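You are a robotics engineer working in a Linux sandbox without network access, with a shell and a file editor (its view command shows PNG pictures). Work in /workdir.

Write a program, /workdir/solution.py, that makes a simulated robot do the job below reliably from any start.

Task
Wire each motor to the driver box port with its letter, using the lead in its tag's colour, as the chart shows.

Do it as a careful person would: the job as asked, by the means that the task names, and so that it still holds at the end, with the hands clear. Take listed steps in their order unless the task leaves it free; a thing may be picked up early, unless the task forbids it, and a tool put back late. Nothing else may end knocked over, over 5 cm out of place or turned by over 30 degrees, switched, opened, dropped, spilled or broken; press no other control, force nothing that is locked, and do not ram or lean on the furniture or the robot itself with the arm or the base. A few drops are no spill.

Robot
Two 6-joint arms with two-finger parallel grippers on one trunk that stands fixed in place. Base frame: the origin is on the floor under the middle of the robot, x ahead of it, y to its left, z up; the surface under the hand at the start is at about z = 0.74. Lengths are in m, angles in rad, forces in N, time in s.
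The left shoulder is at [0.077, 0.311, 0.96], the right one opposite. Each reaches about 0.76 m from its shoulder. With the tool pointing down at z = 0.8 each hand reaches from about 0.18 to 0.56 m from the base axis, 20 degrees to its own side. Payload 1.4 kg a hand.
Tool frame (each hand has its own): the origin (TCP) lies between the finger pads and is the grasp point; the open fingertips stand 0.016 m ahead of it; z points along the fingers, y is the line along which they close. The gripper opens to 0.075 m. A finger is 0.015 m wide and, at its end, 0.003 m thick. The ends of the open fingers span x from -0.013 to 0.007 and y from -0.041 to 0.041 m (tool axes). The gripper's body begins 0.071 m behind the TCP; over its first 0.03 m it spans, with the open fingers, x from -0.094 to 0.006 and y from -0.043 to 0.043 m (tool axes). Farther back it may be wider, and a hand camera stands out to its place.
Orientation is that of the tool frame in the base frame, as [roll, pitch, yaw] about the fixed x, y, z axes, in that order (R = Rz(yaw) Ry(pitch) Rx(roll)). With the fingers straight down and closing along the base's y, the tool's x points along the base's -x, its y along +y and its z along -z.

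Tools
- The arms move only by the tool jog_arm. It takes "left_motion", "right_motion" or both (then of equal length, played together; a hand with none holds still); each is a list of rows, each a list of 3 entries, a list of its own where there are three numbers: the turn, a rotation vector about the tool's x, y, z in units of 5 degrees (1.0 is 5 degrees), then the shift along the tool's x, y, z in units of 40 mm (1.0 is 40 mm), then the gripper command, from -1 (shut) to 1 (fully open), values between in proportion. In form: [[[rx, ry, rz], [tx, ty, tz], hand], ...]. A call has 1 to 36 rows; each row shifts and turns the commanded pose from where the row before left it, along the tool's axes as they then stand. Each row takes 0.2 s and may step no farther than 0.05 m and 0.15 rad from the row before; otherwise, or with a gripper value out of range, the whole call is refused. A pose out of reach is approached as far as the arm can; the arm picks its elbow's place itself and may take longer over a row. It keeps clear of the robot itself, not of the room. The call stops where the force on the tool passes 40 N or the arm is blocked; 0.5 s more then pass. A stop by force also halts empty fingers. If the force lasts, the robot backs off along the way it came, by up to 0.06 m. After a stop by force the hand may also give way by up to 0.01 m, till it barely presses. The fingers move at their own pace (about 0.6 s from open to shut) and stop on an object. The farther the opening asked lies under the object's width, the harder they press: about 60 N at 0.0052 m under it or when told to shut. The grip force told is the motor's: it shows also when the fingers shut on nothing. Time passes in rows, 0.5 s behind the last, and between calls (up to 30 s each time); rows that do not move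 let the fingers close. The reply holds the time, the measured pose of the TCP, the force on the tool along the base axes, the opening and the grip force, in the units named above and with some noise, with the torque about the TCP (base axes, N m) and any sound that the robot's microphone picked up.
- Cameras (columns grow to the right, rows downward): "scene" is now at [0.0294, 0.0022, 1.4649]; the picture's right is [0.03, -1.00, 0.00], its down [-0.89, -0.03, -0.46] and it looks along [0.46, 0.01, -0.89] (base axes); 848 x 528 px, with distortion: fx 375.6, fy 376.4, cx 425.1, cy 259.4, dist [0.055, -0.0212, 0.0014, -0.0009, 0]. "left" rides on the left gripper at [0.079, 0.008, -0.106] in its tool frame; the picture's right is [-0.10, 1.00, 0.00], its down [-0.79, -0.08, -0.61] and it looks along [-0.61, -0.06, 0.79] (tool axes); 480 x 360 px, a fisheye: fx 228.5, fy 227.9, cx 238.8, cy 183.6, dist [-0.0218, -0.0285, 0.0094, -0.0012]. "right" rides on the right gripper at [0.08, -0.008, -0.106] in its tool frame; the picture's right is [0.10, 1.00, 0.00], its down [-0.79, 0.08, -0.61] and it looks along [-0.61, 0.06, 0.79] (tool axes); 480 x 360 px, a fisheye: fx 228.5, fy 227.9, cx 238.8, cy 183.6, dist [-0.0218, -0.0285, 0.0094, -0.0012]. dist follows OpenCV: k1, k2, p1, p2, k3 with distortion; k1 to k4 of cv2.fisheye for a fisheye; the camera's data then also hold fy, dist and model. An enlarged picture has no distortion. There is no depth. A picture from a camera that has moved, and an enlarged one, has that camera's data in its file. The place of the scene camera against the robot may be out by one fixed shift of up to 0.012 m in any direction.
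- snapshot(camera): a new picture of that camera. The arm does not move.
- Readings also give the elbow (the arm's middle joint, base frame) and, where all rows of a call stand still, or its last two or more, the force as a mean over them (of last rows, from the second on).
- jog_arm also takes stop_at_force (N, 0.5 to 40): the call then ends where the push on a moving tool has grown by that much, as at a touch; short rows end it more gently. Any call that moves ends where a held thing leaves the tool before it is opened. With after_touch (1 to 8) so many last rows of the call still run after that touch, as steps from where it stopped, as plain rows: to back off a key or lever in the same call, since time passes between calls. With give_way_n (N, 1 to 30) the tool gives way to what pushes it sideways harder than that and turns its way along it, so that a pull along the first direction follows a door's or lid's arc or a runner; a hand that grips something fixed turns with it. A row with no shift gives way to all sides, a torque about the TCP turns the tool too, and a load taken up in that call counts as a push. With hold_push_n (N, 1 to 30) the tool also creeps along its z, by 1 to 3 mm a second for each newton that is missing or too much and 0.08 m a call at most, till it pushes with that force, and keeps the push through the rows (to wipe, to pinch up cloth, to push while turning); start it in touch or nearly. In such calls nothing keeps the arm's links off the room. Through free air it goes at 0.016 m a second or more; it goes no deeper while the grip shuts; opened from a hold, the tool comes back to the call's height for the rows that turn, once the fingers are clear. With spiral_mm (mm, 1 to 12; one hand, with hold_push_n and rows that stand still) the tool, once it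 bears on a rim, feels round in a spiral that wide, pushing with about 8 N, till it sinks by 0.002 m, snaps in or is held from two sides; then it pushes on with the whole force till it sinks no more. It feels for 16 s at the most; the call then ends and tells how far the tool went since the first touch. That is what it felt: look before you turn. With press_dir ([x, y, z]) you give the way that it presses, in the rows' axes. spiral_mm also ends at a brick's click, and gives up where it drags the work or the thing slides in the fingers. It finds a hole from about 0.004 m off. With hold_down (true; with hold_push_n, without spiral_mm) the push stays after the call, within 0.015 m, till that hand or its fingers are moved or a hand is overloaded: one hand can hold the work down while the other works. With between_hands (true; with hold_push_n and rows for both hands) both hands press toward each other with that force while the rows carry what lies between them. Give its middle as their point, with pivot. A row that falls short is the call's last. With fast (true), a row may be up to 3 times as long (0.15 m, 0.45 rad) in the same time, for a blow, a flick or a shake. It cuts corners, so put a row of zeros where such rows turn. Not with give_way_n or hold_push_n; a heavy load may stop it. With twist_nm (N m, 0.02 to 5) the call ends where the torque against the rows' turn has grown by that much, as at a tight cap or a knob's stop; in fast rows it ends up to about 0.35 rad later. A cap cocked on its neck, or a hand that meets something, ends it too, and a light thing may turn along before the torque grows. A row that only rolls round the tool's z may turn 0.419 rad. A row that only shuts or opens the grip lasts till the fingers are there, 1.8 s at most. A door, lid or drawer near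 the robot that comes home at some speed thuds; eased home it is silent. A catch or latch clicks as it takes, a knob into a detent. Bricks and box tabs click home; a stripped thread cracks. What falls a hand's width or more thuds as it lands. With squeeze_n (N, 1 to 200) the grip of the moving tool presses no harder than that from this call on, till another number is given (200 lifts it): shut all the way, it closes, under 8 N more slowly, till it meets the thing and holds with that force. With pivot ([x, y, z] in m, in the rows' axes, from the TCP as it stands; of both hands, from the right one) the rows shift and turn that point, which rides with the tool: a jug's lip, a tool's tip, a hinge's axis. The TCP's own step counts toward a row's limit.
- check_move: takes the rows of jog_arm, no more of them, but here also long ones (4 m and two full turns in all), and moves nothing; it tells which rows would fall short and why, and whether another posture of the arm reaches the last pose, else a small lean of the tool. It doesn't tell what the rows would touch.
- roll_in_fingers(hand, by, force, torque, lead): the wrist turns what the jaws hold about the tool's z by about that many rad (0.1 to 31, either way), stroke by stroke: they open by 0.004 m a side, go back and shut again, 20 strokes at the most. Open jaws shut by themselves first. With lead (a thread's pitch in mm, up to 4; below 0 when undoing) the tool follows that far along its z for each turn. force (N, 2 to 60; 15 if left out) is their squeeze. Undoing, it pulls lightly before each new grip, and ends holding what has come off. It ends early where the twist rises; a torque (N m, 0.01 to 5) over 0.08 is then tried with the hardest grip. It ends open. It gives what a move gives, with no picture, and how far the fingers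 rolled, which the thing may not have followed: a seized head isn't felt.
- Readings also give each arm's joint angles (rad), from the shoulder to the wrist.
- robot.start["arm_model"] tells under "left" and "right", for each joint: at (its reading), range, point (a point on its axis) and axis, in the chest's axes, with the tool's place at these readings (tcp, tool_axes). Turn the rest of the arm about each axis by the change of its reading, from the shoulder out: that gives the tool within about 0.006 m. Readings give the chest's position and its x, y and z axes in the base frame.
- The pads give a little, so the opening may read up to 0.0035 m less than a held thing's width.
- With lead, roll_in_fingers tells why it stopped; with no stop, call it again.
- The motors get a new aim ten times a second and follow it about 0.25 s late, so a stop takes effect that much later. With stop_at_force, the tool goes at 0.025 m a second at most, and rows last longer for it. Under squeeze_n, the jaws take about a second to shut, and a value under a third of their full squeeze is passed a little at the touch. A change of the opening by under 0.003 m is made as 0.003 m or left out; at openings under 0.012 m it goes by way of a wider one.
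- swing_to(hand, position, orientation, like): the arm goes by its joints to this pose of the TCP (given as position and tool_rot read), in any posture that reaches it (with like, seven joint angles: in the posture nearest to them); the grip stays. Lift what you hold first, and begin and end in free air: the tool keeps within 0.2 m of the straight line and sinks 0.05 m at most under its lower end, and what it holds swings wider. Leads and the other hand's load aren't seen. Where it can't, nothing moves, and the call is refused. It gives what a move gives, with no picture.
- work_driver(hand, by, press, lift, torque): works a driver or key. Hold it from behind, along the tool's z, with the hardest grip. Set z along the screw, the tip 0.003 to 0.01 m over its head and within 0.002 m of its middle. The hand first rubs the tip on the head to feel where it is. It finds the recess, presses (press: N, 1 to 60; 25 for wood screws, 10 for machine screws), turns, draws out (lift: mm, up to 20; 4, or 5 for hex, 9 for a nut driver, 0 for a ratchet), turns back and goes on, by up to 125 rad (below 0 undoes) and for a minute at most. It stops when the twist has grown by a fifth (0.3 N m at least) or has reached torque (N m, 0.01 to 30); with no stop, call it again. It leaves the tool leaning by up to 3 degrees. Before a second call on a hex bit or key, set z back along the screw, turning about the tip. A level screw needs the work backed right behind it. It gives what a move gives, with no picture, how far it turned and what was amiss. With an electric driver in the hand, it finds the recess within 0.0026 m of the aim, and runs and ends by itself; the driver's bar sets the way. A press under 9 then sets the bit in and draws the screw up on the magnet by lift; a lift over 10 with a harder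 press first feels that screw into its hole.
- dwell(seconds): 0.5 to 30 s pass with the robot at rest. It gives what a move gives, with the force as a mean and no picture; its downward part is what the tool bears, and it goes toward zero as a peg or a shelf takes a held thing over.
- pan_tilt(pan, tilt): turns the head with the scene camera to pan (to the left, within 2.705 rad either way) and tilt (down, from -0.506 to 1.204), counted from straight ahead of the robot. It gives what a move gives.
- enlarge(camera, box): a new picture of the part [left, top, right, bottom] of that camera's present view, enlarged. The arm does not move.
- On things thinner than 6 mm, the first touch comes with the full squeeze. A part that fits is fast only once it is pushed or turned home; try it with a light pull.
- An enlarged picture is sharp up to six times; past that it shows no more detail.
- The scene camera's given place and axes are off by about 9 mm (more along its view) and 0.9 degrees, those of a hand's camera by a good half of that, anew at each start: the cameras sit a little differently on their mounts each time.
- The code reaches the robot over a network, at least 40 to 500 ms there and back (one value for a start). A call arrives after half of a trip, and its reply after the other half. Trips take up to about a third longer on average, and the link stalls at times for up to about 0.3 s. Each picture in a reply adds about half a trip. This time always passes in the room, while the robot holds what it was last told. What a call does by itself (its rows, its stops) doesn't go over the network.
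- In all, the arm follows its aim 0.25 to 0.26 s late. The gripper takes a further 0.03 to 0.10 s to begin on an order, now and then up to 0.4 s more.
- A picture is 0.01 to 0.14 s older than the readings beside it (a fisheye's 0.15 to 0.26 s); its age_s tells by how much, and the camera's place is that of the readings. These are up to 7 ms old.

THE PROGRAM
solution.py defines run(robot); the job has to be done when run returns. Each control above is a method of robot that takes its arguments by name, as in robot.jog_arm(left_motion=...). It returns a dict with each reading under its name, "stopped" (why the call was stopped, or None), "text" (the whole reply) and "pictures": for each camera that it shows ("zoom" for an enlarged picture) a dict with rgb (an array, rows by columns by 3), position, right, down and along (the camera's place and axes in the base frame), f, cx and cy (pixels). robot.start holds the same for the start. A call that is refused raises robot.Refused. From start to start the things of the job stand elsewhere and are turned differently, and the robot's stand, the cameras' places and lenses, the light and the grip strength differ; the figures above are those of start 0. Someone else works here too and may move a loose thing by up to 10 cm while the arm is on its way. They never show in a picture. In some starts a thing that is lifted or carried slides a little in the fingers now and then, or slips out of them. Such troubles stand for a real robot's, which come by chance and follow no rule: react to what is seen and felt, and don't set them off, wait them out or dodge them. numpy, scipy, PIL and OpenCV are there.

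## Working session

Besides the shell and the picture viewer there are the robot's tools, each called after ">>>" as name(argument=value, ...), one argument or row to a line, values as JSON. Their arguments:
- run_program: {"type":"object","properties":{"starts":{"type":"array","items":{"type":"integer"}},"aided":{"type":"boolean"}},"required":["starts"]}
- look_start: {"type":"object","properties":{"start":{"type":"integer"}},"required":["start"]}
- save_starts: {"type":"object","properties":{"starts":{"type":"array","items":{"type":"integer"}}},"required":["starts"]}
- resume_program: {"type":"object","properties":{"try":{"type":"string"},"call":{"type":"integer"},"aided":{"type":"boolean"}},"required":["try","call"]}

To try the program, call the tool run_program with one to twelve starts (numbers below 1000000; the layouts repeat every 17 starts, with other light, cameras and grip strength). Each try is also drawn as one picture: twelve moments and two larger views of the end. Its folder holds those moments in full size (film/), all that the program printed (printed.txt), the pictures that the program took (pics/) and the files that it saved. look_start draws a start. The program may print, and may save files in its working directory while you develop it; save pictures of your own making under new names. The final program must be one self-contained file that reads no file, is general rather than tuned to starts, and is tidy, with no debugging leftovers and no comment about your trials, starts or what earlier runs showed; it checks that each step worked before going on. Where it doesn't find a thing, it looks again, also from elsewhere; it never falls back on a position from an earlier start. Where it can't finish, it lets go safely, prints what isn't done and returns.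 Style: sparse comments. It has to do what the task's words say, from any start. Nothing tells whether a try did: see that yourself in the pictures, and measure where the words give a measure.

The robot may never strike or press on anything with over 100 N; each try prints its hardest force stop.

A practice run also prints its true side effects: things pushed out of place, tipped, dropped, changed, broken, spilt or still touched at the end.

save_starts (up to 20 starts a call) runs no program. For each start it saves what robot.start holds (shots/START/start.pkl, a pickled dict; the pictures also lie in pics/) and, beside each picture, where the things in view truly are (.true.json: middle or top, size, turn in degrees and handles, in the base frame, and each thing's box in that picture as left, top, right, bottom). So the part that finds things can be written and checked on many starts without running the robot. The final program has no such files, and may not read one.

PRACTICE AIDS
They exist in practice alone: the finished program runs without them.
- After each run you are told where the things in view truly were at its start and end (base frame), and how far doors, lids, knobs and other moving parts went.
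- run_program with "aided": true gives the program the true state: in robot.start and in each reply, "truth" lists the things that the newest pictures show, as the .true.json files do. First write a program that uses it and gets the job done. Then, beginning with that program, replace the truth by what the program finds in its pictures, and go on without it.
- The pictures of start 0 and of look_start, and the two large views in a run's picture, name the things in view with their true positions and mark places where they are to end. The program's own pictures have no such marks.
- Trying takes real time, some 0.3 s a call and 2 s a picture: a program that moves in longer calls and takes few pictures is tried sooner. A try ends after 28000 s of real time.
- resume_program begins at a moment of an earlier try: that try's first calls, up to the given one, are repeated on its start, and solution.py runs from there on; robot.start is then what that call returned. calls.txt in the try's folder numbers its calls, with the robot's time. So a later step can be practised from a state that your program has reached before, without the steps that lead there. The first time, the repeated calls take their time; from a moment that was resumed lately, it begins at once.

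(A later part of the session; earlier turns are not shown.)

View /workdir/tmp/a.png

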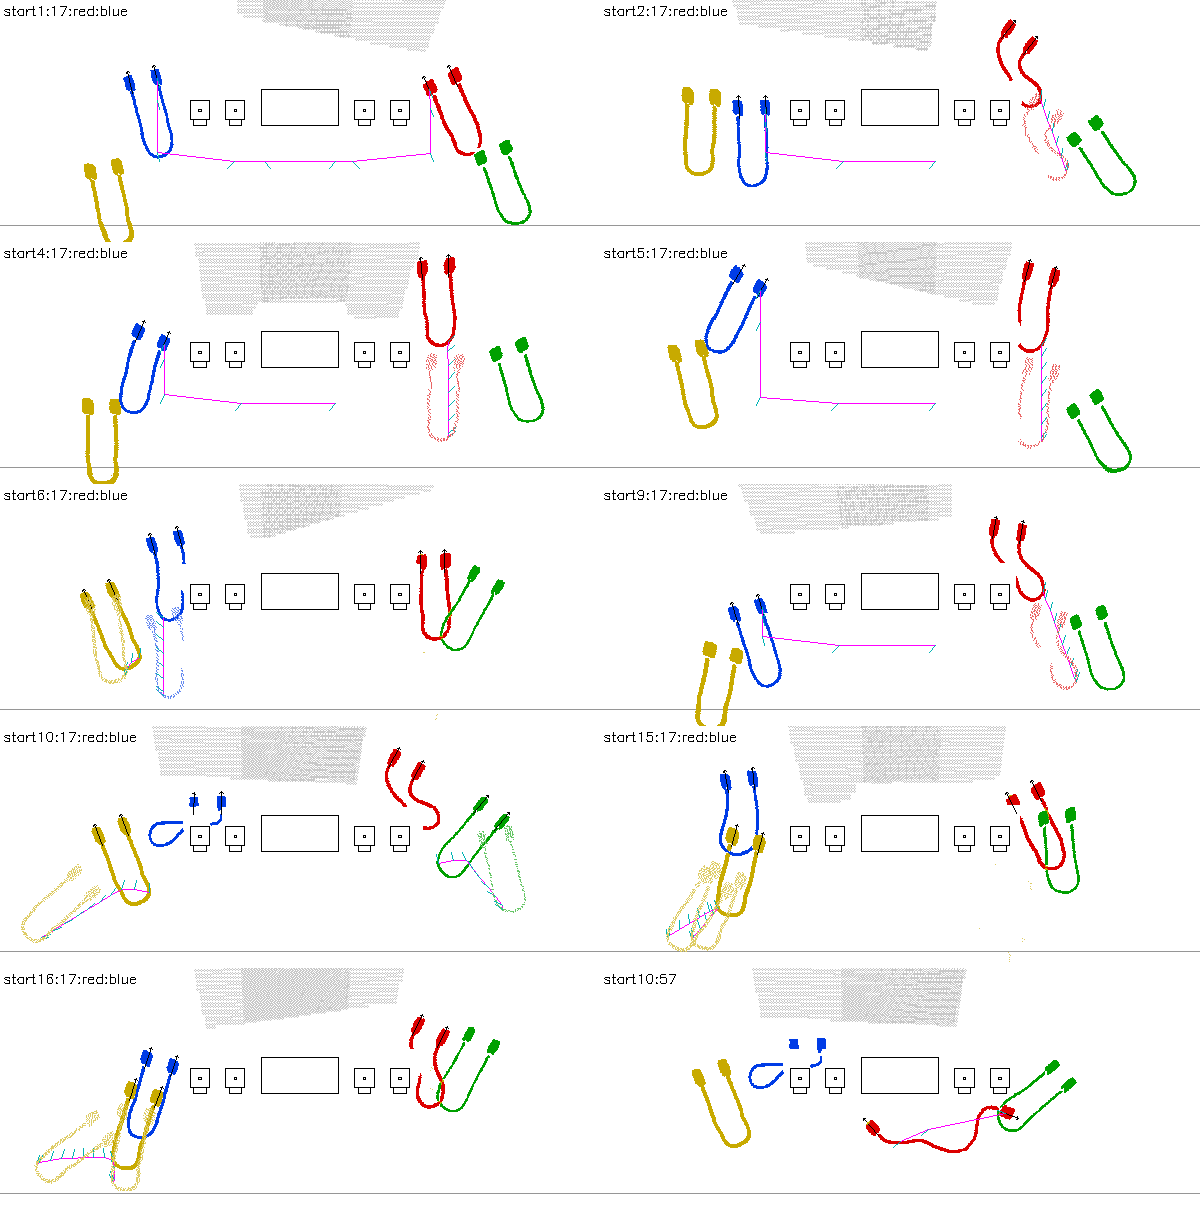

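```bash
cd /workdir && wc -l src/* && cat build.sh
```

```text
   13 src/0_head.py
  167 src/a_geom.py
  178 src/b_edges.py
  140 src/c_models.py
  133 src/d_leads.py
   57 src/d_scene.py
  226 src/e_hand.py
  148 src/f_bench.py
  256 src/g_plan.py
  310 src/h_job.py
 1628 total
#!/bin/bash
# build.sh [python statements or extra files]: debug build of src + exp/dbg.py into solution.py
cd /workdir
python3 - "$@" <<'PY'
import sys,glob,os
parts=[open(f).read().strip('\n') if os.path.exists(f) else f for f in sorted(glob.glob('src/*.py'))+['exp/dbg.py']+sys.argv[1:]]
open('solution.py','w').write('\n\n\n'.join(parts)+'\n')
PY
python3 -m py_compile solution.py
```

```bash
cd /workdir && cat src/0_head* src/a_geom* src/b_edges*
```

```text
"""Wires each motor to the driver box port with its letter, using the lead in its tag's colour."""
import copy
import itertools
from collections import namedtuple
from contextlib import suppress

import cv2
import numpy as np
from scipy.ndimage import gaussian_filter1d
from scipy.spatial import ConvexHull, cKDTree
from scipy.spatial.transform import Rotation

PIXEL_ORIGIN = 0.5
MM = 0.001
UP = np.array([0.0, 0.0, 1.0])
GREY = 120.0
COLOURS = ("red", "yellow", "green", "blue")


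def pose(rot=None, at=(0, 0, 0)):
    out = np.eye(4)
    out[:3, :3] = np.eye(3) if rot is None else rot
    out[:3, 3] = at
    return out


def inverse(frame):
    return pose(frame[:3, :3].T, -frame[:3, :3].T @ frame[:3, 3])


def apply(frame, points):
    return np.asarray(points, float) @ frame[:3, :3].T + frame[:3, 3]


def turn(vector):
    return Rotation.from_rotvec(vector).as_matrix()


def turn_of(rot):
    return Rotation.from_matrix(rot).as_rotvec()


def flat(x, y, z, yaw):
    return pose(turn([0, 0, yaw]), (x, y, z))


def heading(frame):
    return float(np.arctan2(frame[1, 0], frame[0, 0]))


def wrap(angle):
    return (angle + np.pi) % (2 * np.pi) - np.pi


def norm(vectors):
    return np.linalg.norm(vectors, axis=-1)


def unit(vectors):
    vectors = np.asarray(vectors, float)
    return vectors / np.maximum(norm(vectors), 1e-12)[..., None]


def grid(*axes):
    return np.stack(np.meshgrid(*axes, indexing="ij"), -1).reshape(-1, len(axes))


def camera_pose(picture):
    axes = np.array([picture["right"], picture["down"], picture["along"]], float).T
    return pose(Rotation.from_matrix(axes).as_matrix(), picture["position"])


def balanced(rgb):
    """Scales the channels so that the room's greys come out neutral and the table near GREY."""
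    pixels = rgb[::4, ::4].reshape(-1, 3)
    pixels = pixels[pixels.mean(1) > 0.55 * np.percentile(pixels.mean(1), 80)] + 1
    cast = np.median(pixels / pixels.mean(1, keepdims=True), 0)
    return rgb * (GREY / np.clip(np.median(pixels.mean(1)), 70, 160) / cast).astype(np.float32)


class View:
    """A picture together with its camera's pose in some frame."""

    def __init__(self, picture, camera=None):
        self.rgb = balanced(np.asarray(picture["rgb"], np.float32))
        self.camera = camera_pose(picture) if camera is None else camera
        self.focal = np.array([picture["f"], picture.get("fy", picture["f"])], float)
        self.centre = np.array([picture["cx"], picture["cy"]], float) - PIXEL_ORIGIN
        self.model = picture.get("model")
        self.dist = np.array(picture.get("dist", np.zeros(5)), float)
        self.size = np.array(self.rgb.shape[1::-1])
        self.blocked = np.zeros(self.rgb.shape[:2], np.float32)
        self.layers = {}

    @property
    def eye(self):
        return self.camera[:3, 3]

    def project(self, points):
        local = (np.asarray(points, float) - self.eye) @ self.camera[:3, :3]
        k = self.dist
        if self.model == "fisheye":
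            radius = np.maximum(norm(local[..., :2]), 1e-9)
            angle = np.minimum(np.arctan2(radius, local[..., 2]), 1.7)
            a2 = angle * angle
            bent = angle * (1 + a2 * (k[0] + a2 * (k[1] + a2 * (k[2] + a2 * k[3]))))
            return local[..., :2] * (bent / radius)[..., None] * self.focal + self.centre
        xy = local[..., :2] / np.maximum(local[..., 2:], 1e-4)
        if self.model == "radial":
            x, y = xy[..., 0], xy[..., 1]
            r2 = np.minimum(x * x + y * y, 3.0)
            gain = 1 + r2 * (k[0] + r2 * (k[1] + r2 * k[4]))
            xy = np.stack([x * gain + 2 * k[2] * x * y + k[3] * (r2 + 2 * x * x),
                           y * gain + 2 * k[3] * x * y + k[2] * (r2 + 2 * y * y)], -1)
        return xy * self.focal + self.centre

    def rays(self, pixels):
        xy = ((np.asarray(pixels, float) - self.centre) / self.focal).reshape(-1, 1, 2)
        if self.model == "fisheye":
            xy = cv2.fisheye.undistortPoints(xy, np.eye(3), self.dist)
        elif self.model == "radial":
            xy = cv2.undistortPoints(xy, np.eye(3), self.dist)
        return unit(np.c_[xy[:, 0], np.ones(len(xy))] @ self.camera[:3, :3].T)

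    def sees(self, pixels, margin=3):
        inside = np.all((pixels >= margin) & (pixels <= self.size - 1 - margin), -1)
        if self.model == "fisheye":
            inside &= norm((pixels - self.centre) / self.focal) < 0.98
        return inside & (sample(self.blocked, pixels) < 0.01)

    def layer(self, name):
        """'white' is high on pale things only; a colour's name gives that colour's strength."""
        if name not in self.layers:
            if name == "grey":
                self.layers[name] = self.rgb.mean(2)
            elif name == "white":
                self.layers[name] = cv2.GaussianBlur(self.rgb, (0, 0), 0.5).min(2)
            else:
                self.layers[name] = colour_strength(self.rgb, name)
        return self.layers[name]

    def tint(self, colour):
        """From 0 to 1: how surely each pixel has this colour."""
        if (colour,) not in self.layers:
            smooth = cv2.GaussianBlur(self.rgb, (0, 0), 0.7)
            self.layers[colour,] = np.clip((colour_strength(smooth, colour) / (smooth.max(2) + 20) - 0.14) / 0.16, 0, 1)
        return self.layers[colour,]

    def only(self, colour):
        """This view with whatever has another lead's colour blocked."""
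        view = copy.copy(self)
        others = np.max([self.tint(other) for other in COLOURS if other != colour], 0) > 0.5
        view.blocked = np.maximum(self.blocked, cv2.dilate(others.astype(np.float32), np.ones((3, 3))))
        return view

    def slope(self, name, blur):
        blur = max(blur, 1.0)
        smooth = cv2.GaussianBlur(self.layer(name), (0, 0), blur)
        slope = np.dstack([cv2.Sobel(smooth, cv2.CV_32F, 1, 0), cv2.Sobel(smooth, cv2.CV_32F, 0, 1)]) * blur / 3
        return slope * (self.blocked < 0.01)[..., None]


def sample(image, pixels):
    pixels = np.clip(np.asarray(pixels, np.float32), -1e4, 1e4)
    listed = pixels.reshape(-1, 2)
    count = len(listed)
    padded = np.pad(listed, ((0, 512 - count % 512), (0, 0))).reshape(-1, 512, 2)
    values = cv2.remap(image, padded, None, cv2.INTER_LINEAR, borderMode=cv2.BORDER_REPLICATE)
    return values.reshape((-1,) + image.shape[2:])[:count].reshape(pixels.shape[:-1] + image.shape[2:])


def colour_strength(rgb, colour):
    red, green, blue = np.moveaxis(rgb, -1, 0)
    if colour == "red":
        return red - np.maximum(green, blue) - np.maximum(green - blue, 0)
    if colour == "yellow":
        return np.minimum(red, 1.2 * green) - blue
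    if colour == "green":
        return green - np.maximum(red, blue)
    return blue - 0.5 * (red + green)
class Edges:
    """Points on a model's edges, each with its tangent and the direction of its darker side."""

    def __init__(self, rows):
        self.rows = np.asarray(rows, float).reshape(-1, 4, 3)
        self.points, self.along, self.dark, self.facing = np.moveaxis(self.rows, 1, 0)

    @staticmethod
    def join(parts):
        return Edges(np.concatenate([part.rows for part in parts]))

    def pick(self, chosen):
        return Edges(self.rows[chosen])


def line_edges(start, end, dark, facing=(0, 0, 0), pitch=2 * MM, trim=0.8 * MM):
    start, end = np.asarray(start, float), np.asarray(end, float)
    length = norm(end - start) - 2 * trim
    count = max(1, int(round(length / pitch))) if length > 0 else 0
    along = unit(end - start)
    return Edges([[start + along * (trim + length * (i + 0.5) / count), along, dark, facing] for i in range(count)])


def polygon_edges(corners, facing, dark_inside=True, **spacing):
    corners, facing = np.asarray(corners, float), np.asarray(facing, float)
    following = np.roll(corners, -1, 0)
    side = np.sign(np.cross(corners, following).sum(0) @ facing) * (1 if dark_inside else -1)
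    return Edges.join([line_edges(a, b, side * np.cross(facing, unit(b - a)), facing, **spacing)
                       for a, b in zip(corners, following)])


def ring_edges(centre, axis, radius, count):
    """A circle that is darker outside."""
    first = unit(np.cross(axis, (0.3, 1, 0.2)))
    outward = Rotation.from_rotvec(np.outer(np.arange(count) * 2 * np.pi / count, axis)).apply(first)
    return Edges([[centre + radius * out, np.cross(axis, out), out, axis] for out in outward])


def outline_edges(low, high, rounding, eye, dark_inside=False, **spacing):
    """The silhouette of a rounded box as seen from eye."""
    bounds = np.array([np.add(low, rounding), np.subtract(high, rounding)])
    parts = []
    for axis in range(3):
        a, b = (axis + 1) % 3, (axis + 2) % 3
        for i, j in ((0, 0), (0, 1), (1, 0), (1, 1)):
            start, corner = bounds[0].copy(), np.zeros(3)
            start[[a, b]] = bounds[i, a], bounds[j, b]
            corner[[a, b]] = 2 * i - 1, 2 * j - 1
            shown = corner * (eye - start) > rounding
            if shown[a] == shown[b]:
                continue
            end = start.copy()
            end[axis] = bounds[1, axis]
            out = unit(np.cross(end - start, eye - start))
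            out *= np.sign(out @ corner)
            parts.append(line_edges(start + rounding * out, end + rounding * out, -out if dark_inside else out, **spacing))
    return Edges.join(parts) if parts else Edges([])


def ray_hits(boxes, origins, rays, slack=0.0):
    """For each ray and box (low, high): after how many of its lengths the ray enters the box, or infinity."""
    boxes, origins = np.asarray(boxes), np.asarray(origins)[..., None, :]
    rays = np.where(np.abs(rays) < 1e-9, 1e-9, rays)[:, None]
    near, far = (boxes[:, 0] + slack - origins) / rays, (boxes[:, 1] - slack - origins) / rays
    enter, leave = np.minimum(near, far).max(2), np.maximum(near, far).min(2)
    return np.where((enter < leave) & (leave > 0), enter, np.inf)


def hidden_by(boxes, points, eye, slack=0.7 * MM):
    return np.any(ray_hits(boxes, points, eye - points, slack) < 1, 1)


class Trace:
    """A model's edges as they fall into one view."""

    def __init__(self, view, frame, edges, layer):
        rot = frame[:3, :3]
        points = apply(frame, edges.points)
        pixels = view.project(points)
        slope = np.stack([view.project(points + 1e-5 * axis) - pixels for axis in rot.T], -1) / 1e-5
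        scale = np.linalg.norm(slope, axis=(1, 2)) / np.sqrt(2)
        along = np.einsum("nij,nj->ni", slope, edges.along)
        across = unit(along[:, ::-1] * (1, -1))
        darkward = np.einsum("ni,nij,nj->n", across, slope, edges.dark) / np.maximum(scale, 1e-9)
        across *= np.sign(darkward)[:, None]
        frontal = np.einsum("ni,ni->n", edges.facing @ rot.T, unit(view.eye - points))
        keep = view.sees(pixels) & (np.abs(darkward) > 0.28) & (norm(along) > 0.25 * scale)
        keep &= (frontal > 0.2) | ~edges.facing.any(1)
        self.view, self.image, self.kept = view, view.layer(layer), keep
        self.points, self.pixels, self.scale = edges.points[keep], pixels[keep], scale[keep]
        self.along, self.across = along[keep], across[keep]
        shift = np.einsum("ni,nij->nj", self.across, slope[keep])
        self.jacobian = np.c_[shift, np.cross(self.points, shift)]

    def search(self, coarseness):
        """For each point: how far off the picture's edge lies, its contrast, and the step (pixels)."""
        step = np.maximum(0.2 * MM * self.scale, 0.4) * coarseness
        offsets = np.arange(-13, 14)
        run = unit(self.along) * np.maximum(0.4 * MM * norm(self.along), 0.6)[:, None]
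        spots = (self.pixels[:, None, None] + (step[:, None] * offsets)[:, :, None, None] * self.across[:, None, None]
                 + np.arange(-2, 3)[:, None] * run[:, None, None])
        profile = sample(self.image, spots).mean(2)
        fall = -gaussian_filter1d(profile, 1.6, axis=1, order=1, mode="nearest") * 4.0
        peaks = (fall[:, 1:-1] >= fall[:, :-2]) & (fall[:, 1:-1] > fall[:, 2:])
        favour = np.exp(-0.5 * (offsets[1:-1] / 5.5) ** 2) * (np.abs(offsets[1:-1]) <= 10)
        best = np.argmax(np.sqrt(np.maximum(fall[:, 1:-1], 0)) * peaks * favour, 1) + 1
        rows = np.arange(len(best))
        before, top, after = fall[rows, best - 1], fall[rows, best], fall[rows, best + 1]
        fraction = np.clip(0.5 * (after - before) / np.maximum(2 * top - before - after, 1e-6), -0.5, 0.5)
        return (offsets[best] + fraction) * step, np.where(best > 2, np.maximum(top, 0), 0), step


class Fit:
    def __init__(self, frame, share, support, spread):
        self.frame, self.share, self.support, self.spread = frame, share, support, spread


def fit_model(views, model, frame, leeway, stages=(3, 2, 1.4, 1, 1), contrast=14.0):
    """Refines a model's pose on its edges.

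    model(eye) lists (edges, layer); leeway is the doubt about frame, along and about its own axes.
    """
    prior = np.diag(np.asarray(leeway, float) ** -2.0)
    first, share, support, normal = frame, 0.0, 0, prior
    for coarseness in stages:
        parts = model(apply(inverse(frame), views[0].eye))
        traces = [Trace(view, frame, edges, layer) for view in views for edges, layer in parts if len(edges.rows)]
        traces = [trace for trace in traces if len(trace.points)]
        if not traces:
            return Fit(frame, 0.0, 0, np.linalg.inv(prior))
        offset, strength, step = np.concatenate([trace.search(coarseness) for trace in traces], 1)
        jacobian = np.concatenate([trace.jacobian for trace in traces]) / step[:, None]
        offset = offset / step
        trust = np.clip(strength / contrast - 0.3, 0, 1)
        gone = inverse(first) @ frame
        gone = np.r_[gone[:3, 3], turn_of(gone[:3, :3])]
        change = np.zeros(6)
        for width in (8, 5, 3.5, 2.5, 2.5):
            miss = offset - jacobian @ change
            weight = trust * np.maximum(1 - (miss / width) ** 2, 0) ** 2
            normal = jacobian.T @ (jacobian * weight[:, None]) + prior
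            change = np.linalg.solve(normal, jacobian.T @ (weight * offset) - prior @ gone)
        frame = frame @ pose(turn(change[3:]), change[:3])
        agreed = (np.abs(offset - jacobian @ change) < 1.5) & (trust > 0.2)
        share, support = float(agreed.mean()), int(agreed.sum())
    return Fit(frame, share, support, np.linalg.inv(normal))


def turned_about(point, vector):
    return pose(at=point) @ pose(turn(vector)) @ pose(at=-np.asarray(point))


def slide_model(view, edges, layer, frame, reach):
    """Turns the model about the camera to where its edges meet the most contrast; returns votes and pose."""
    trace = Trace(view, frame, edges, layer)
    if not len(trace.points):
        return 0.0, frame
    scale, middle = float(np.median(trace.scale)), trace.pixels.mean(0)
    stride = max(1.3, 0.6 * MM * scale)
    span = np.arange(-round(reach * scale / stride), round(reach * scale / stride) + 1) * stride
    shifts, thin = grid(span, span), slice(None, None, 1 + len(trace.points) // 250)
    slope = sample(view.slope(layer, stride), trace.pixels[thin] + shifts[:, None])
    votes = np.tanh(-np.einsum("snk,nk->sn", slope, trace.across[thin]) / 15).mean(1)
    before, after = view.rays([middle, middle + shifts[np.argmax(votes)]])
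    return float(votes.max()), turned_about(view.eye, np.cross(before, after)) @ frame


def best_shift(view, parts, frame, shifts, blur):
    """Of the shifts (in the view's frame), the one at which the model's edges meet the most contrast."""
    votes = np.zeros(len(shifts))
    for edges, layer in parts:
        trace = Trace(view, frame, edges, layer)
        if len(trace.points):
            thin = slice(None, None, 1 + len(trace.points) // 120)
            pixels = view.project(apply(frame, trace.points[thin]) + shifts[:, None])
            slope = view.slope(layer, blur * float(np.median(trace.scale)))
            votes += np.tanh(-np.einsum("snk,nk->sn", sample(slope, pixels), trace.across[thin]) / 15).sum(1) * thin.step
    return pose(at=shifts[np.argmax(votes)]) @ frame
```

```bash
cd /workdir && cat src/c_models* src/d_leads* src/d_scene*
```

```text
# Rig frame: the origin is on the table under the middle of the box's front, x points into the box.
PORT_Y = np.array([57, 19, -19, -57]) * MM
MOTOR_Y = np.array([220, 142, -142, -220]) * MM
SOCKET_Z = 35 * MM
BOX = np.array([(0, -85, 0), (80, 85, 74.2)]) * MM
SOCKET_BLOCK = np.array([(-0.2, -14, 23.6), (13, 14, 47.6)]) * MM
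MOTOR_BODY = np.array([(12.6, -21, 0), (54, 21, 56)]) * MM
MOTOR_PLATE = np.array([(-0.3, -36, 0), (59.5, 36, 3.5)]) * MM
MOTOR_SHAFT = np.array([(30, -3, 56), (36, 3, 80)]) * MM
FRONT = np.array([-1.0, 0.0, 0.0])

# Outlines of the letters, in hundredths of their height.
GLYPHS = {
    "X": [(-25, 100), (-6, 100), (-1, 65), (4, 100), (24, 100), (15, 53), (26, 0), (6, 0), (-1, 38), (-8, 0),
          (-27, 0), (-17, 53)],
    "Y": [(-26, 100), (-7, 100), (-1, 65), (5, 100), (25, 100), (8, 32), (8, 0), (-10, 0), (-10, 32)],
    "Z": [(-21, 100), (21, 100), (21, 84), (-3, 18), (20, 18), (20, 0), (-23, 0), (-23, 18), (-1, 82), (-21, 82)],
    "E": [(-21, 100), (20, 100), (20, 82), (-1, 82), (-1, 61), (19, 61), (19, 42), (-1, 42), (-1, 19), (21, 19),
          (21, 0), (-21, 0)],
}

# Plug frame: the origin is the middle of the body, x points along the nose.
PLUG_BODY = np.array([(-13, -8, -6.5), (13, 8, 6.5)]) * MM
PLUG_NOSE = np.array([(13, -5.8, -2.65), (21, 5.8, 2.65)]) * MM
PLUG_CONE = np.array([(-21, -2.8, -2.8), (-13, 2.8, 2.8)]) * MM
PLUG_TAIL = np.array([(-30, -1.6, -1.6), (-21, 1.6, 1.6)]) * MM
CABLE_RADIUS = 2 * MM

# Tool frame: the corner of the fingers that comes lowest when the tool leans forward.
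APEX = np.array([6, 0, 15]) * MM
FULL_OPENING = 0.075


def at_y(box, y):
    return box + (0, y, 0)


RIG_SOLIDS = np.array([BOX] + [at_y(part, y) for y in MOTOR_Y for part in (SOCKET_BLOCK, MOTOR_BODY, MOTOR_SHAFT)])


def upright_rectangle(x, y, z, half_width, half_height):
    return [(x, y + a * half_width, z + b * half_height) for a, b in ((-1, -1), (1, -1), (1, 1), (-1, 1))]


def level_rectangle(near, far, y, half_width, z):
    return [(near, y - half_width, z), (far, y - half_width, z), (far, y + half_width, z), (near, y + half_width, z)]


def vent_slots():
    return [level_rectangle(40.1 * MM, 70.65 * MM, (59.4 - 8.85 * i) * MM, 1.9 * MM, BOX[1, 2]) for i in range(14)]


def top_letter(letter, y):
    return [((5.5 + 0.217 * v) * MM, y - 0.217 * u * MM, BOX[1, 2]) for u, v in GLYPHS[letter]]


class RigModel:
    """The edges of the driver box and the four motors; letters are those over the ports, once known."""

    def __init__(self, letters=""):
        parts = [polygon_edges(slot, UP, pitch=8 * MM) for slot in vent_slots()]
        for y in PORT_Y:
            parts.append(polygon_edges(upright_rectangle(0, y, SOCKET_Z - 0.1 * MM, 6.5 * MM, 3.6 * MM), FRONT))
        for y, letter in zip(PORT_Y, letters):
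            front = [(0, y - 0.19 * u * MM, (49.2 + 0.193 * v) * MM) for u, v in GLYPHS[letter]]
            parts += [polygon_edges(front, FRONT, pitch=2.5 * MM), polygon_edges(top_letter(letter, y), UP, pitch=4 * MM)]
        for y in MOTOR_Y:
            hole = upright_rectangle(-0.25 * MM, y, SOCKET_Z + 0.1 * MM, 6.5 * MM, 3.6 * MM)
            tag = level_rectangle(1.05 * MM, 11.8 * MM, y, 11.9 * MM, 47.7 * MM)
            parts += [polygon_edges(hole, FRONT), polygon_edges(tag, UP, pitch=3 * MM)]
            for x, side in itertools.product((8.7 * MM, 50.8 * MM), (-1, 1)):
                parts.append(ring_edges(np.array([x, y + side * 27.05 * MM, 4.5 * MM]), UP, 3.8 * MM, 8))
        self.fixed = Edges.join(parts)

    def __call__(self, eye):
        parts = [self.fixed, outline_edges(*BOX, 2 * MM, eye, pitch=8 * MM)]
        for y in MOTOR_Y:
            parts.append(outline_edges(*at_y(SOCKET_BLOCK, y), 0.8 * MM, eye, pitch=2.5 * MM))
            parts.append(outline_edges(*at_y(MOTOR_PLATE, y), 0.5 * MM, eye, dark_inside=True, pitch=6 * MM))
        edges = Edges.join(parts)
        return [(edges.pick(~hidden_by(RIG_SOLIDS, edges.points, eye, 1.1 * MM)), "white")]


class PlugModel:
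    def __init__(self, colour, nose=True):
        self.colour, self.nose = colour, nose

    def __call__(self, eye):
        spacing = dict(pitch=1.2 * MM, trim=0.3 * MM)
        body = outline_edges(*PLUG_BODY, 1.4 * MM, eye, **spacing)
        root, tail = np.array([-13 * MM, 0, 0]), np.array([-21 * MM, 0, 0])
        tail_end = np.array([(-40, -3.2, -3.2), (-13.5, 3.2, 3.2)]) * MM
        parts = [body.pick(~hidden_by([tail_end], body.points, eye, 0))]
        if unit(eye - root) @ FRONT > 0.35:
            ring = ring_edges(root, FRONT, 3.95 * MM, 24)
            ring = ring.pick(ring.dark @ unit(eye * (0, 1, 1)) > 0)
            ring.dark *= -1
            side = unit(np.cross(FRONT, eye))
            flanks = Edges.join([line_edges(root + s * side * 3.95 * MM, tail + s * side * 2.9 * MM, -s * side, **spacing)
                                 for s in (-1, 1)])
            behind = flanks.points + (flanks.points - eye) * ((root[0] - flanks.points[:, :1]) / (flanks.points - eye)[:, :1])
            parts += [ring, flanks.pick(np.all(np.abs(behind[:, 1:]) < PLUG_BODY[1, 1:] - MM, 1))]
        layers = [(Edges.join(parts), self.colour)]
        if self.nose:
            nose = outline_edges(*PLUG_NOSE, 0.2 * MM, eye, **spacing)
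            layers.append((nose.pick(~hidden_by([PLUG_BODY], nose.points, eye, -0.4 * MM)), "white"))
        return layers


def finger_edges(opening):
    parts = []
    for side in (-1, 1):
        def point(x, out, z):
            return np.array([x * MM, side * (opening / 2 + out * MM), z * MM])
        parts.append(line_edges(point(6, 2.85, 13), point(6.9, 6.75, -10), (0, -side, 0), pitch=MM))
        parts.append(line_edges(point(5.5, 0.3, 14.8), point(5.5, 2, 14.8), (0, 0, -1), pitch=0.15 * MM, trim=0))
        parts.append(line_edges(point(-9, 0, 13.3), point(-15, 0, 6.6), (0, side, 0), pitch=MM))
    return Edges.join(parts)


def hand_hulls(opening):
    """Convex pieces that together enclose the fingers and the gripper's body, in the tool frame."""
    tip = [(7, 0, 16), (7, 3, 16), (-8, 0, 16), (-8, 3, 16), (7, 0, -14), (7, 8, -14), (-35, 0, -14), (-35, 8, -14)]
    base = tip[4:] + [(9, 0, -71), (9, 24, -71), (9, 26, -45), (-75, 0, -50), (-100, 0, -71), (-100, 24, -71)]
    hulls = [(np.array(part) * MM + (0, opening / 2, 0)) * (1, side, 1) for part in (tip, base) for side in (-1, 1)]
    return hulls + [grid((-0.1, 0.012), (-0.05, 0.05), (-0.11, -0.066))]


def block(view, hull, margin):
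    """Marks the part of the view that a convex body covers."""
    pairs = np.array(list(itertools.combinations(hull, 2)))
    points = np.concatenate([pairs[:, 0] + share * (pairs[:, 1] - pairs[:, 0]) for share in (0, 0.33, 0.67, 1)])
    outline = cv2.convexHull(np.clip(view.project(points), -5000, 5000).astype(np.int32))
    cv2.fillConvexPoly(view.blocked, outline, 1.0)
    width = 2 * margin * view.focal[0] / norm(np.mean(hull, 0) - view.eye) + 2
    cv2.polylines(view.blocked, [outline], True, 1.0, int(round(width)))


def corners(box):
    return grid(*np.transpose(box))
class Patch:
    """The pixels around a place where a plug may be, for judging poses by the colours they predict."""

    def __init__(self, view, colour, centre):
        self.eye = view.eye
        across = unit(np.cross(centre - view.eye, view.camera[:3, 1]))
        steps = np.arange(-30, 30.1, 1.2) * MM
        points = centre + grid(steps, steps) @ [across, np.cross(unit(centre - view.eye), across)]
        pixels = view.project(points)
        self.rays, self.seen = unit(points - view.eye), view.sees(pixels, 0)
        tint, rgb = sample(view.tint(colour), pixels), sample(view.rgb, pixels)
        pale = np.clip((rgb.min(1) / GREY - 1.0) / 0.3, 0, 1)
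        dark = np.clip((0.8 - rgb.max(1) / GREY) / 0.25, 0, 1)
        self.votes = (2 * np.c_[tint, pale, dark, tint] - 1) * (1, 1.5, 1.5, 0.7) * self.seen[:, None]

    def match(self, plug):
        """The sum of the votes for a plug in that pose, and the share of its pixels that agree."""
        hits = ray_hits([PLUG_BODY, PLUG_NOSE, PLUG_CONE, PLUG_TAIL], apply(inverse(plug), self.eye), self.rays @ plug[:3, :3])
        covered = np.isfinite(hits.min(1)) & self.seen
        votes = self.votes[covered, hits[covered].argmin(1)]
        return float(votes.sum()), float(np.sum(votes > 0) / max(len(votes), 40))


def on_level(view, pixels, z):
    rays = view.rays(pixels)
    return view.eye + rays * ((z - view.eye[2]) / np.minimum(rays[:, 2], -0.02))[:, None]


def thick_spots(view, colour, z):
    """The middles, at height z, of the patches of a colour that are too thick to be cable."""
    mask = ((view.tint(colour) > 0.5) & (view.blocked < 0.01)).astype(np.uint8)
    if not len(rows):
        return np.zeros((0, 3))
    pixels = np.c_[columns, rows]
    size = norm(on_level(view, pixels, z) - view.eye) / view.focal[0]
    width = 2 * int(4.5 * MM / np.median(size)) + 1
    bridged = cv2.morphologyEx(mask, cv2.MORPH_CLOSE, np.ones((width, width), np.uint8)) & (view.blocked > 0.01)
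    filled = cv2.morphologyEx(mask | bridged, cv2.MORPH_CLOSE, np.ones((3, 3), np.uint8))
    cores = np.zeros_like(mask)
    cores[rows, columns] = (cv2.distanceTransform(filled, cv2.DIST_L2, 5)[rows, columns] - 0.5) * size > 3.7 * MM
    cores = cv2.morphologyEx(cores, cv2.MORPH_CLOSE, np.ones((width, width), np.uint8)) & (cores | bridged)
    _, _, stats, middles = cv2.connectedComponentsWithStats(cores)
    order = np.argsort(-stats[1:, cv2.CC_STAT_AREA])[:8] + 1
    return on_level(view, middles[order], z) if len(order) else np.zeros((0, 3))


def fit_plug(view, colour, guesses, leeway):
    """Refines the guesses that match best; returns the best fit, with its match as agreement."""
    patch = Patch(view, colour, guesses[0][:3, 3])
    model, fits = PlugModel(colour), []
    for guess in sorted(guesses, key=lambda plug: -patch.match(plug)[0])[:3]:
        across = unit(np.cross(guess[:3, 3] - view.eye, UP))
        steps = np.arange(-5, 5.1, 0.7) * MM
        shifts = grid(steps, steps) @ [across, np.cross(UP, across)]
        guess = best_shift(view, model(apply(inverse(guess), view.eye)), guess, shifts, 0.7 * MM)
        fit = fit_model([view], model, guess, leeway)
        fit.votes, fit.agreement = patch.match(fit.frame)
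        fits.append(fit)
    return max(fits, key=lambda fit: fit.votes * (0.5 + fit.share))


def lying_poses(middle, table_z):
    """A plug flat on the table, on its broad or its narrow side, in every direction."""
    return [flat(*middle[:2], table_z + height, yaw) @ pose(turn([roll, 0, 0]))
            for roll, height in ((0, PLUG_BODY[1, 2]), (np.pi / 2, PLUG_BODY[1, 1]))
            for yaw in np.radians(np.arange(0, 360, 12))]


def find_plugs(view, colour, table_z, leeway):
    """The plugs of a colour that lie on the table, the surest first."""
    spots = thick_spots(view, colour, table_z + PLUG_BODY[1, 2])
    fits = [fit_plug(view, colour, lying_poses(spot, table_z), leeway) for spot in spots]
    found = []
    for fit in sorted(fits, key=lambda fit: -fit.agreement - fit.share):
        if fit.agreement > 0.75 and fit.share > 0.5 and all(gap(fit.frame, other.frame)[0] > 0.011 for other in found):
            found.append(fit)
    return found


def plug_near(view, colour, expected):
    """The plug that lies about as expected, though it may be propped up by its cable; or None."""
    z = expected[2, 3]
    spots = [spot for spot in thick_spots(view, colour, z) if norm(spot - expected[:3, 3]) < 0.035]
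    tilts = [pose(Rotation.from_euler("xyz", angles, degrees=True).as_matrix())
             for angles in grid((-25, 0, 25), (-12, 0, 12, 24), (-12, 0, 12))]
    for spot in sorted(spots, key=lambda spot: norm(spot - expected[:3, 3]))[:3]:
        level = flat(*spot, heading(expected))
        fits = [fit_plug(view, colour, [level], [0.01] * 3 + [0.08, 0.08, 0.2])]
        if fits[0].share < 0.85 or fits[0].agreement < 0.88:
            fits.append(fit_plug(view, colour, [level @ tilt for tilt in tilts], [0.01] * 3 + [0.2] * 3))
        fit = max(fits, key=lambda fit: fit.share + fit.agreement)
        if fit.share > 0.55 and fit.agreement > 0.7:
            return fit
    return None


def coloured_points(view, colour, z):
    """Where the view shows a colour, if that lies at height z; about one point in each square millimetre."""
    rows, columns = np.nonzero((view.tint(colour) > 0.5) & (view.blocked < 0.01))
    if not len(rows):
        return np.zeros((0, 3))
    points = on_level(view, np.c_[columns, rows], z)
    return points[np.unique(np.round(points[:, :2] / MM), axis=0, return_index=True)[1]]


def distances(points, others):
    """How far each point lies from the nearest of others, seen from above."""
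    points = np.asarray(points, float)
    if not len(others):
        return np.full(points.shape[:-1], np.inf)
    return cKDTree(np.asarray(others)[:, :2]).query(points[..., :2])[0]


def depths(points, outline):
    """How far each point lies inside the convex hull of outline, seen from above; below 0 outside."""
    sides = ConvexHull(outline[:, :2], qhull_options="QJ").equations
    return -(points[:, :2] @ sides[:, :2].T + sides[:, 2]).max(1)


def strands(points):
    """Frames on the cable's middle line, with x along it, wherever the points form one thin line."""
    if not len(points):
        return []
    tree, found = cKDTree(points), []
    for seed in points[np.unique(np.round(points[:, :2] / (5 * MM)), axis=0, return_index=True)[1]]:
        near = points[tree.query_ball_point(seed, 9 * MM)]
        if len(near) < 18:
            continue
        spread, axes = np.linalg.eigh(np.cov(near[:, :2].T))
        if spread[0] < (2.1 * MM) ** 2 and spread[1] > (4 * MM) ** 2:
            found.append(flat(*near.mean(0), np.arctan2(axes[1, 1], axes[0, 1])))
    return found
def pixel_box(view, points, margin=0):
    pixels = view.project(points)
    low = np.clip(pixels.min(0) - margin, 0, view.size - 12)
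    high = np.clip(pixels.max(0) + margin, low + 12, view.size)
    return [int(round(value)) for value in (*low, *high)]


def top_view(view, image, frame, xs, ys, z):
    """The picture as it would lie on a level plane of frame; rows run along x, columns along y."""
    points = apply(frame, grid(xs, ys, [z]))
    return sample(image, view.project(points).reshape(len(xs), len(ys), 2))


def box_candidates(view, table_z):
    """Places where the picture looks like the lid of the driver box, best first."""
    cell = 2 * MM
    fine = np.ones((320, 680), np.float32)
    for shape in vent_slots() + [top_letter("X", y) for y in PORT_Y]:
        cv2.fillPoly(fine, [np.round((np.array(shape)[:, 1::-1] - BOX[0, 1::-1]) / cell * 8).astype(np.int32)], 0.0)
    lid = cv2.GaussianBlur(cv2.resize(fine, (85, 40), interpolation=cv2.INTER_AREA), (0, 0), 1.1)[1:-1, 1:-1]
    xs, ys = np.arange(0.2, 0.9, cell), np.arange(-0.6, 0.6, cell)
    found = []
    for yaw in np.radians(np.arange(-30, 31, 3)):
        frame = flat(0, 0, table_z, yaw)
        match = cv2.matchTemplate(top_view(view, view.layer("grey"), frame, xs, ys, BOX[1, 2]), lid, cv2.TM_CCOEFF_NORMED)
        row, column = np.unravel_index(np.argmax(match), match.shape)
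        shift = (xs[row] - 1.5 * cell, ys[column] - 1.5 * cell - BOX[0, 1], 0)
        found.append((float(match[row, column]), frame @ pose(at=shift)))
    return [frame for _, frame in sorted(found, key=lambda item: -item[0])]


def letter_scores(views, rig, near, height, y, z):
    """How much a letter that lies flat on the rig looks like each known one (either way of contrast)."""
    middle = apply(rig, (near + height / 2, y, z))
    view = min(views, key=lambda v: norm(v.project(middle) - v.size / 2))
    us, vs = np.linspace(-0.48, 0.48, 41), np.linspace(-0.09, 1.09, 50)
    patch = top_view(view, view.rgb, rig, near + height * vs, y - height * us, z)
    ground = np.median(patch[8:-8, [1, 2, 3, -4, -3, -2]].reshape(-1, 3), 0)
    ink = norm(patch - ground).astype(np.float32)
    scores = {}
    for letter, outline in GLYPHS.items():
        glyph = np.zeros((42, 31), np.float32)
        cv2.fillPoly(glyph, [np.round((np.array(outline) * 0.415 + (15, 0)) * 16).astype(np.int32)], 1.0, shift=4)
        scores[letter] = float(cv2.matchTemplate(ink, cv2.GaussianBlur(glyph, (0, 0), 1.3), cv2.TM_CCOEFF_NORMED).max())
    return scores, ground


def best_order(scores, names):
    return max(itertools.permutations(names), key=lambda order: sum(row[name] for row, name in zip(scores, order)))


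def read_labels(views, rig):
    """The ports' letters, and the letter and colour of each motor's tag, from left to right."""
    ports = [letter_scores(views, rig, 5.5 * MM, 21.7 * MM, y, BOX[1, 2])[0] for y in PORT_Y]
    tags = [letter_scores(views, rig, 1.7 * MM, 9.5 * MM, y, 47.7 * MM) for y in MOTOR_Y]
    tints = [{colour: colour_strength(ground, colour) / ground.max() for colour in COLOURS} for _, ground in tags]
    return best_order(ports, GLYPHS), best_order([scores for scores, _ in tags], GLYPHS), best_order(tints, COLOURS)
```

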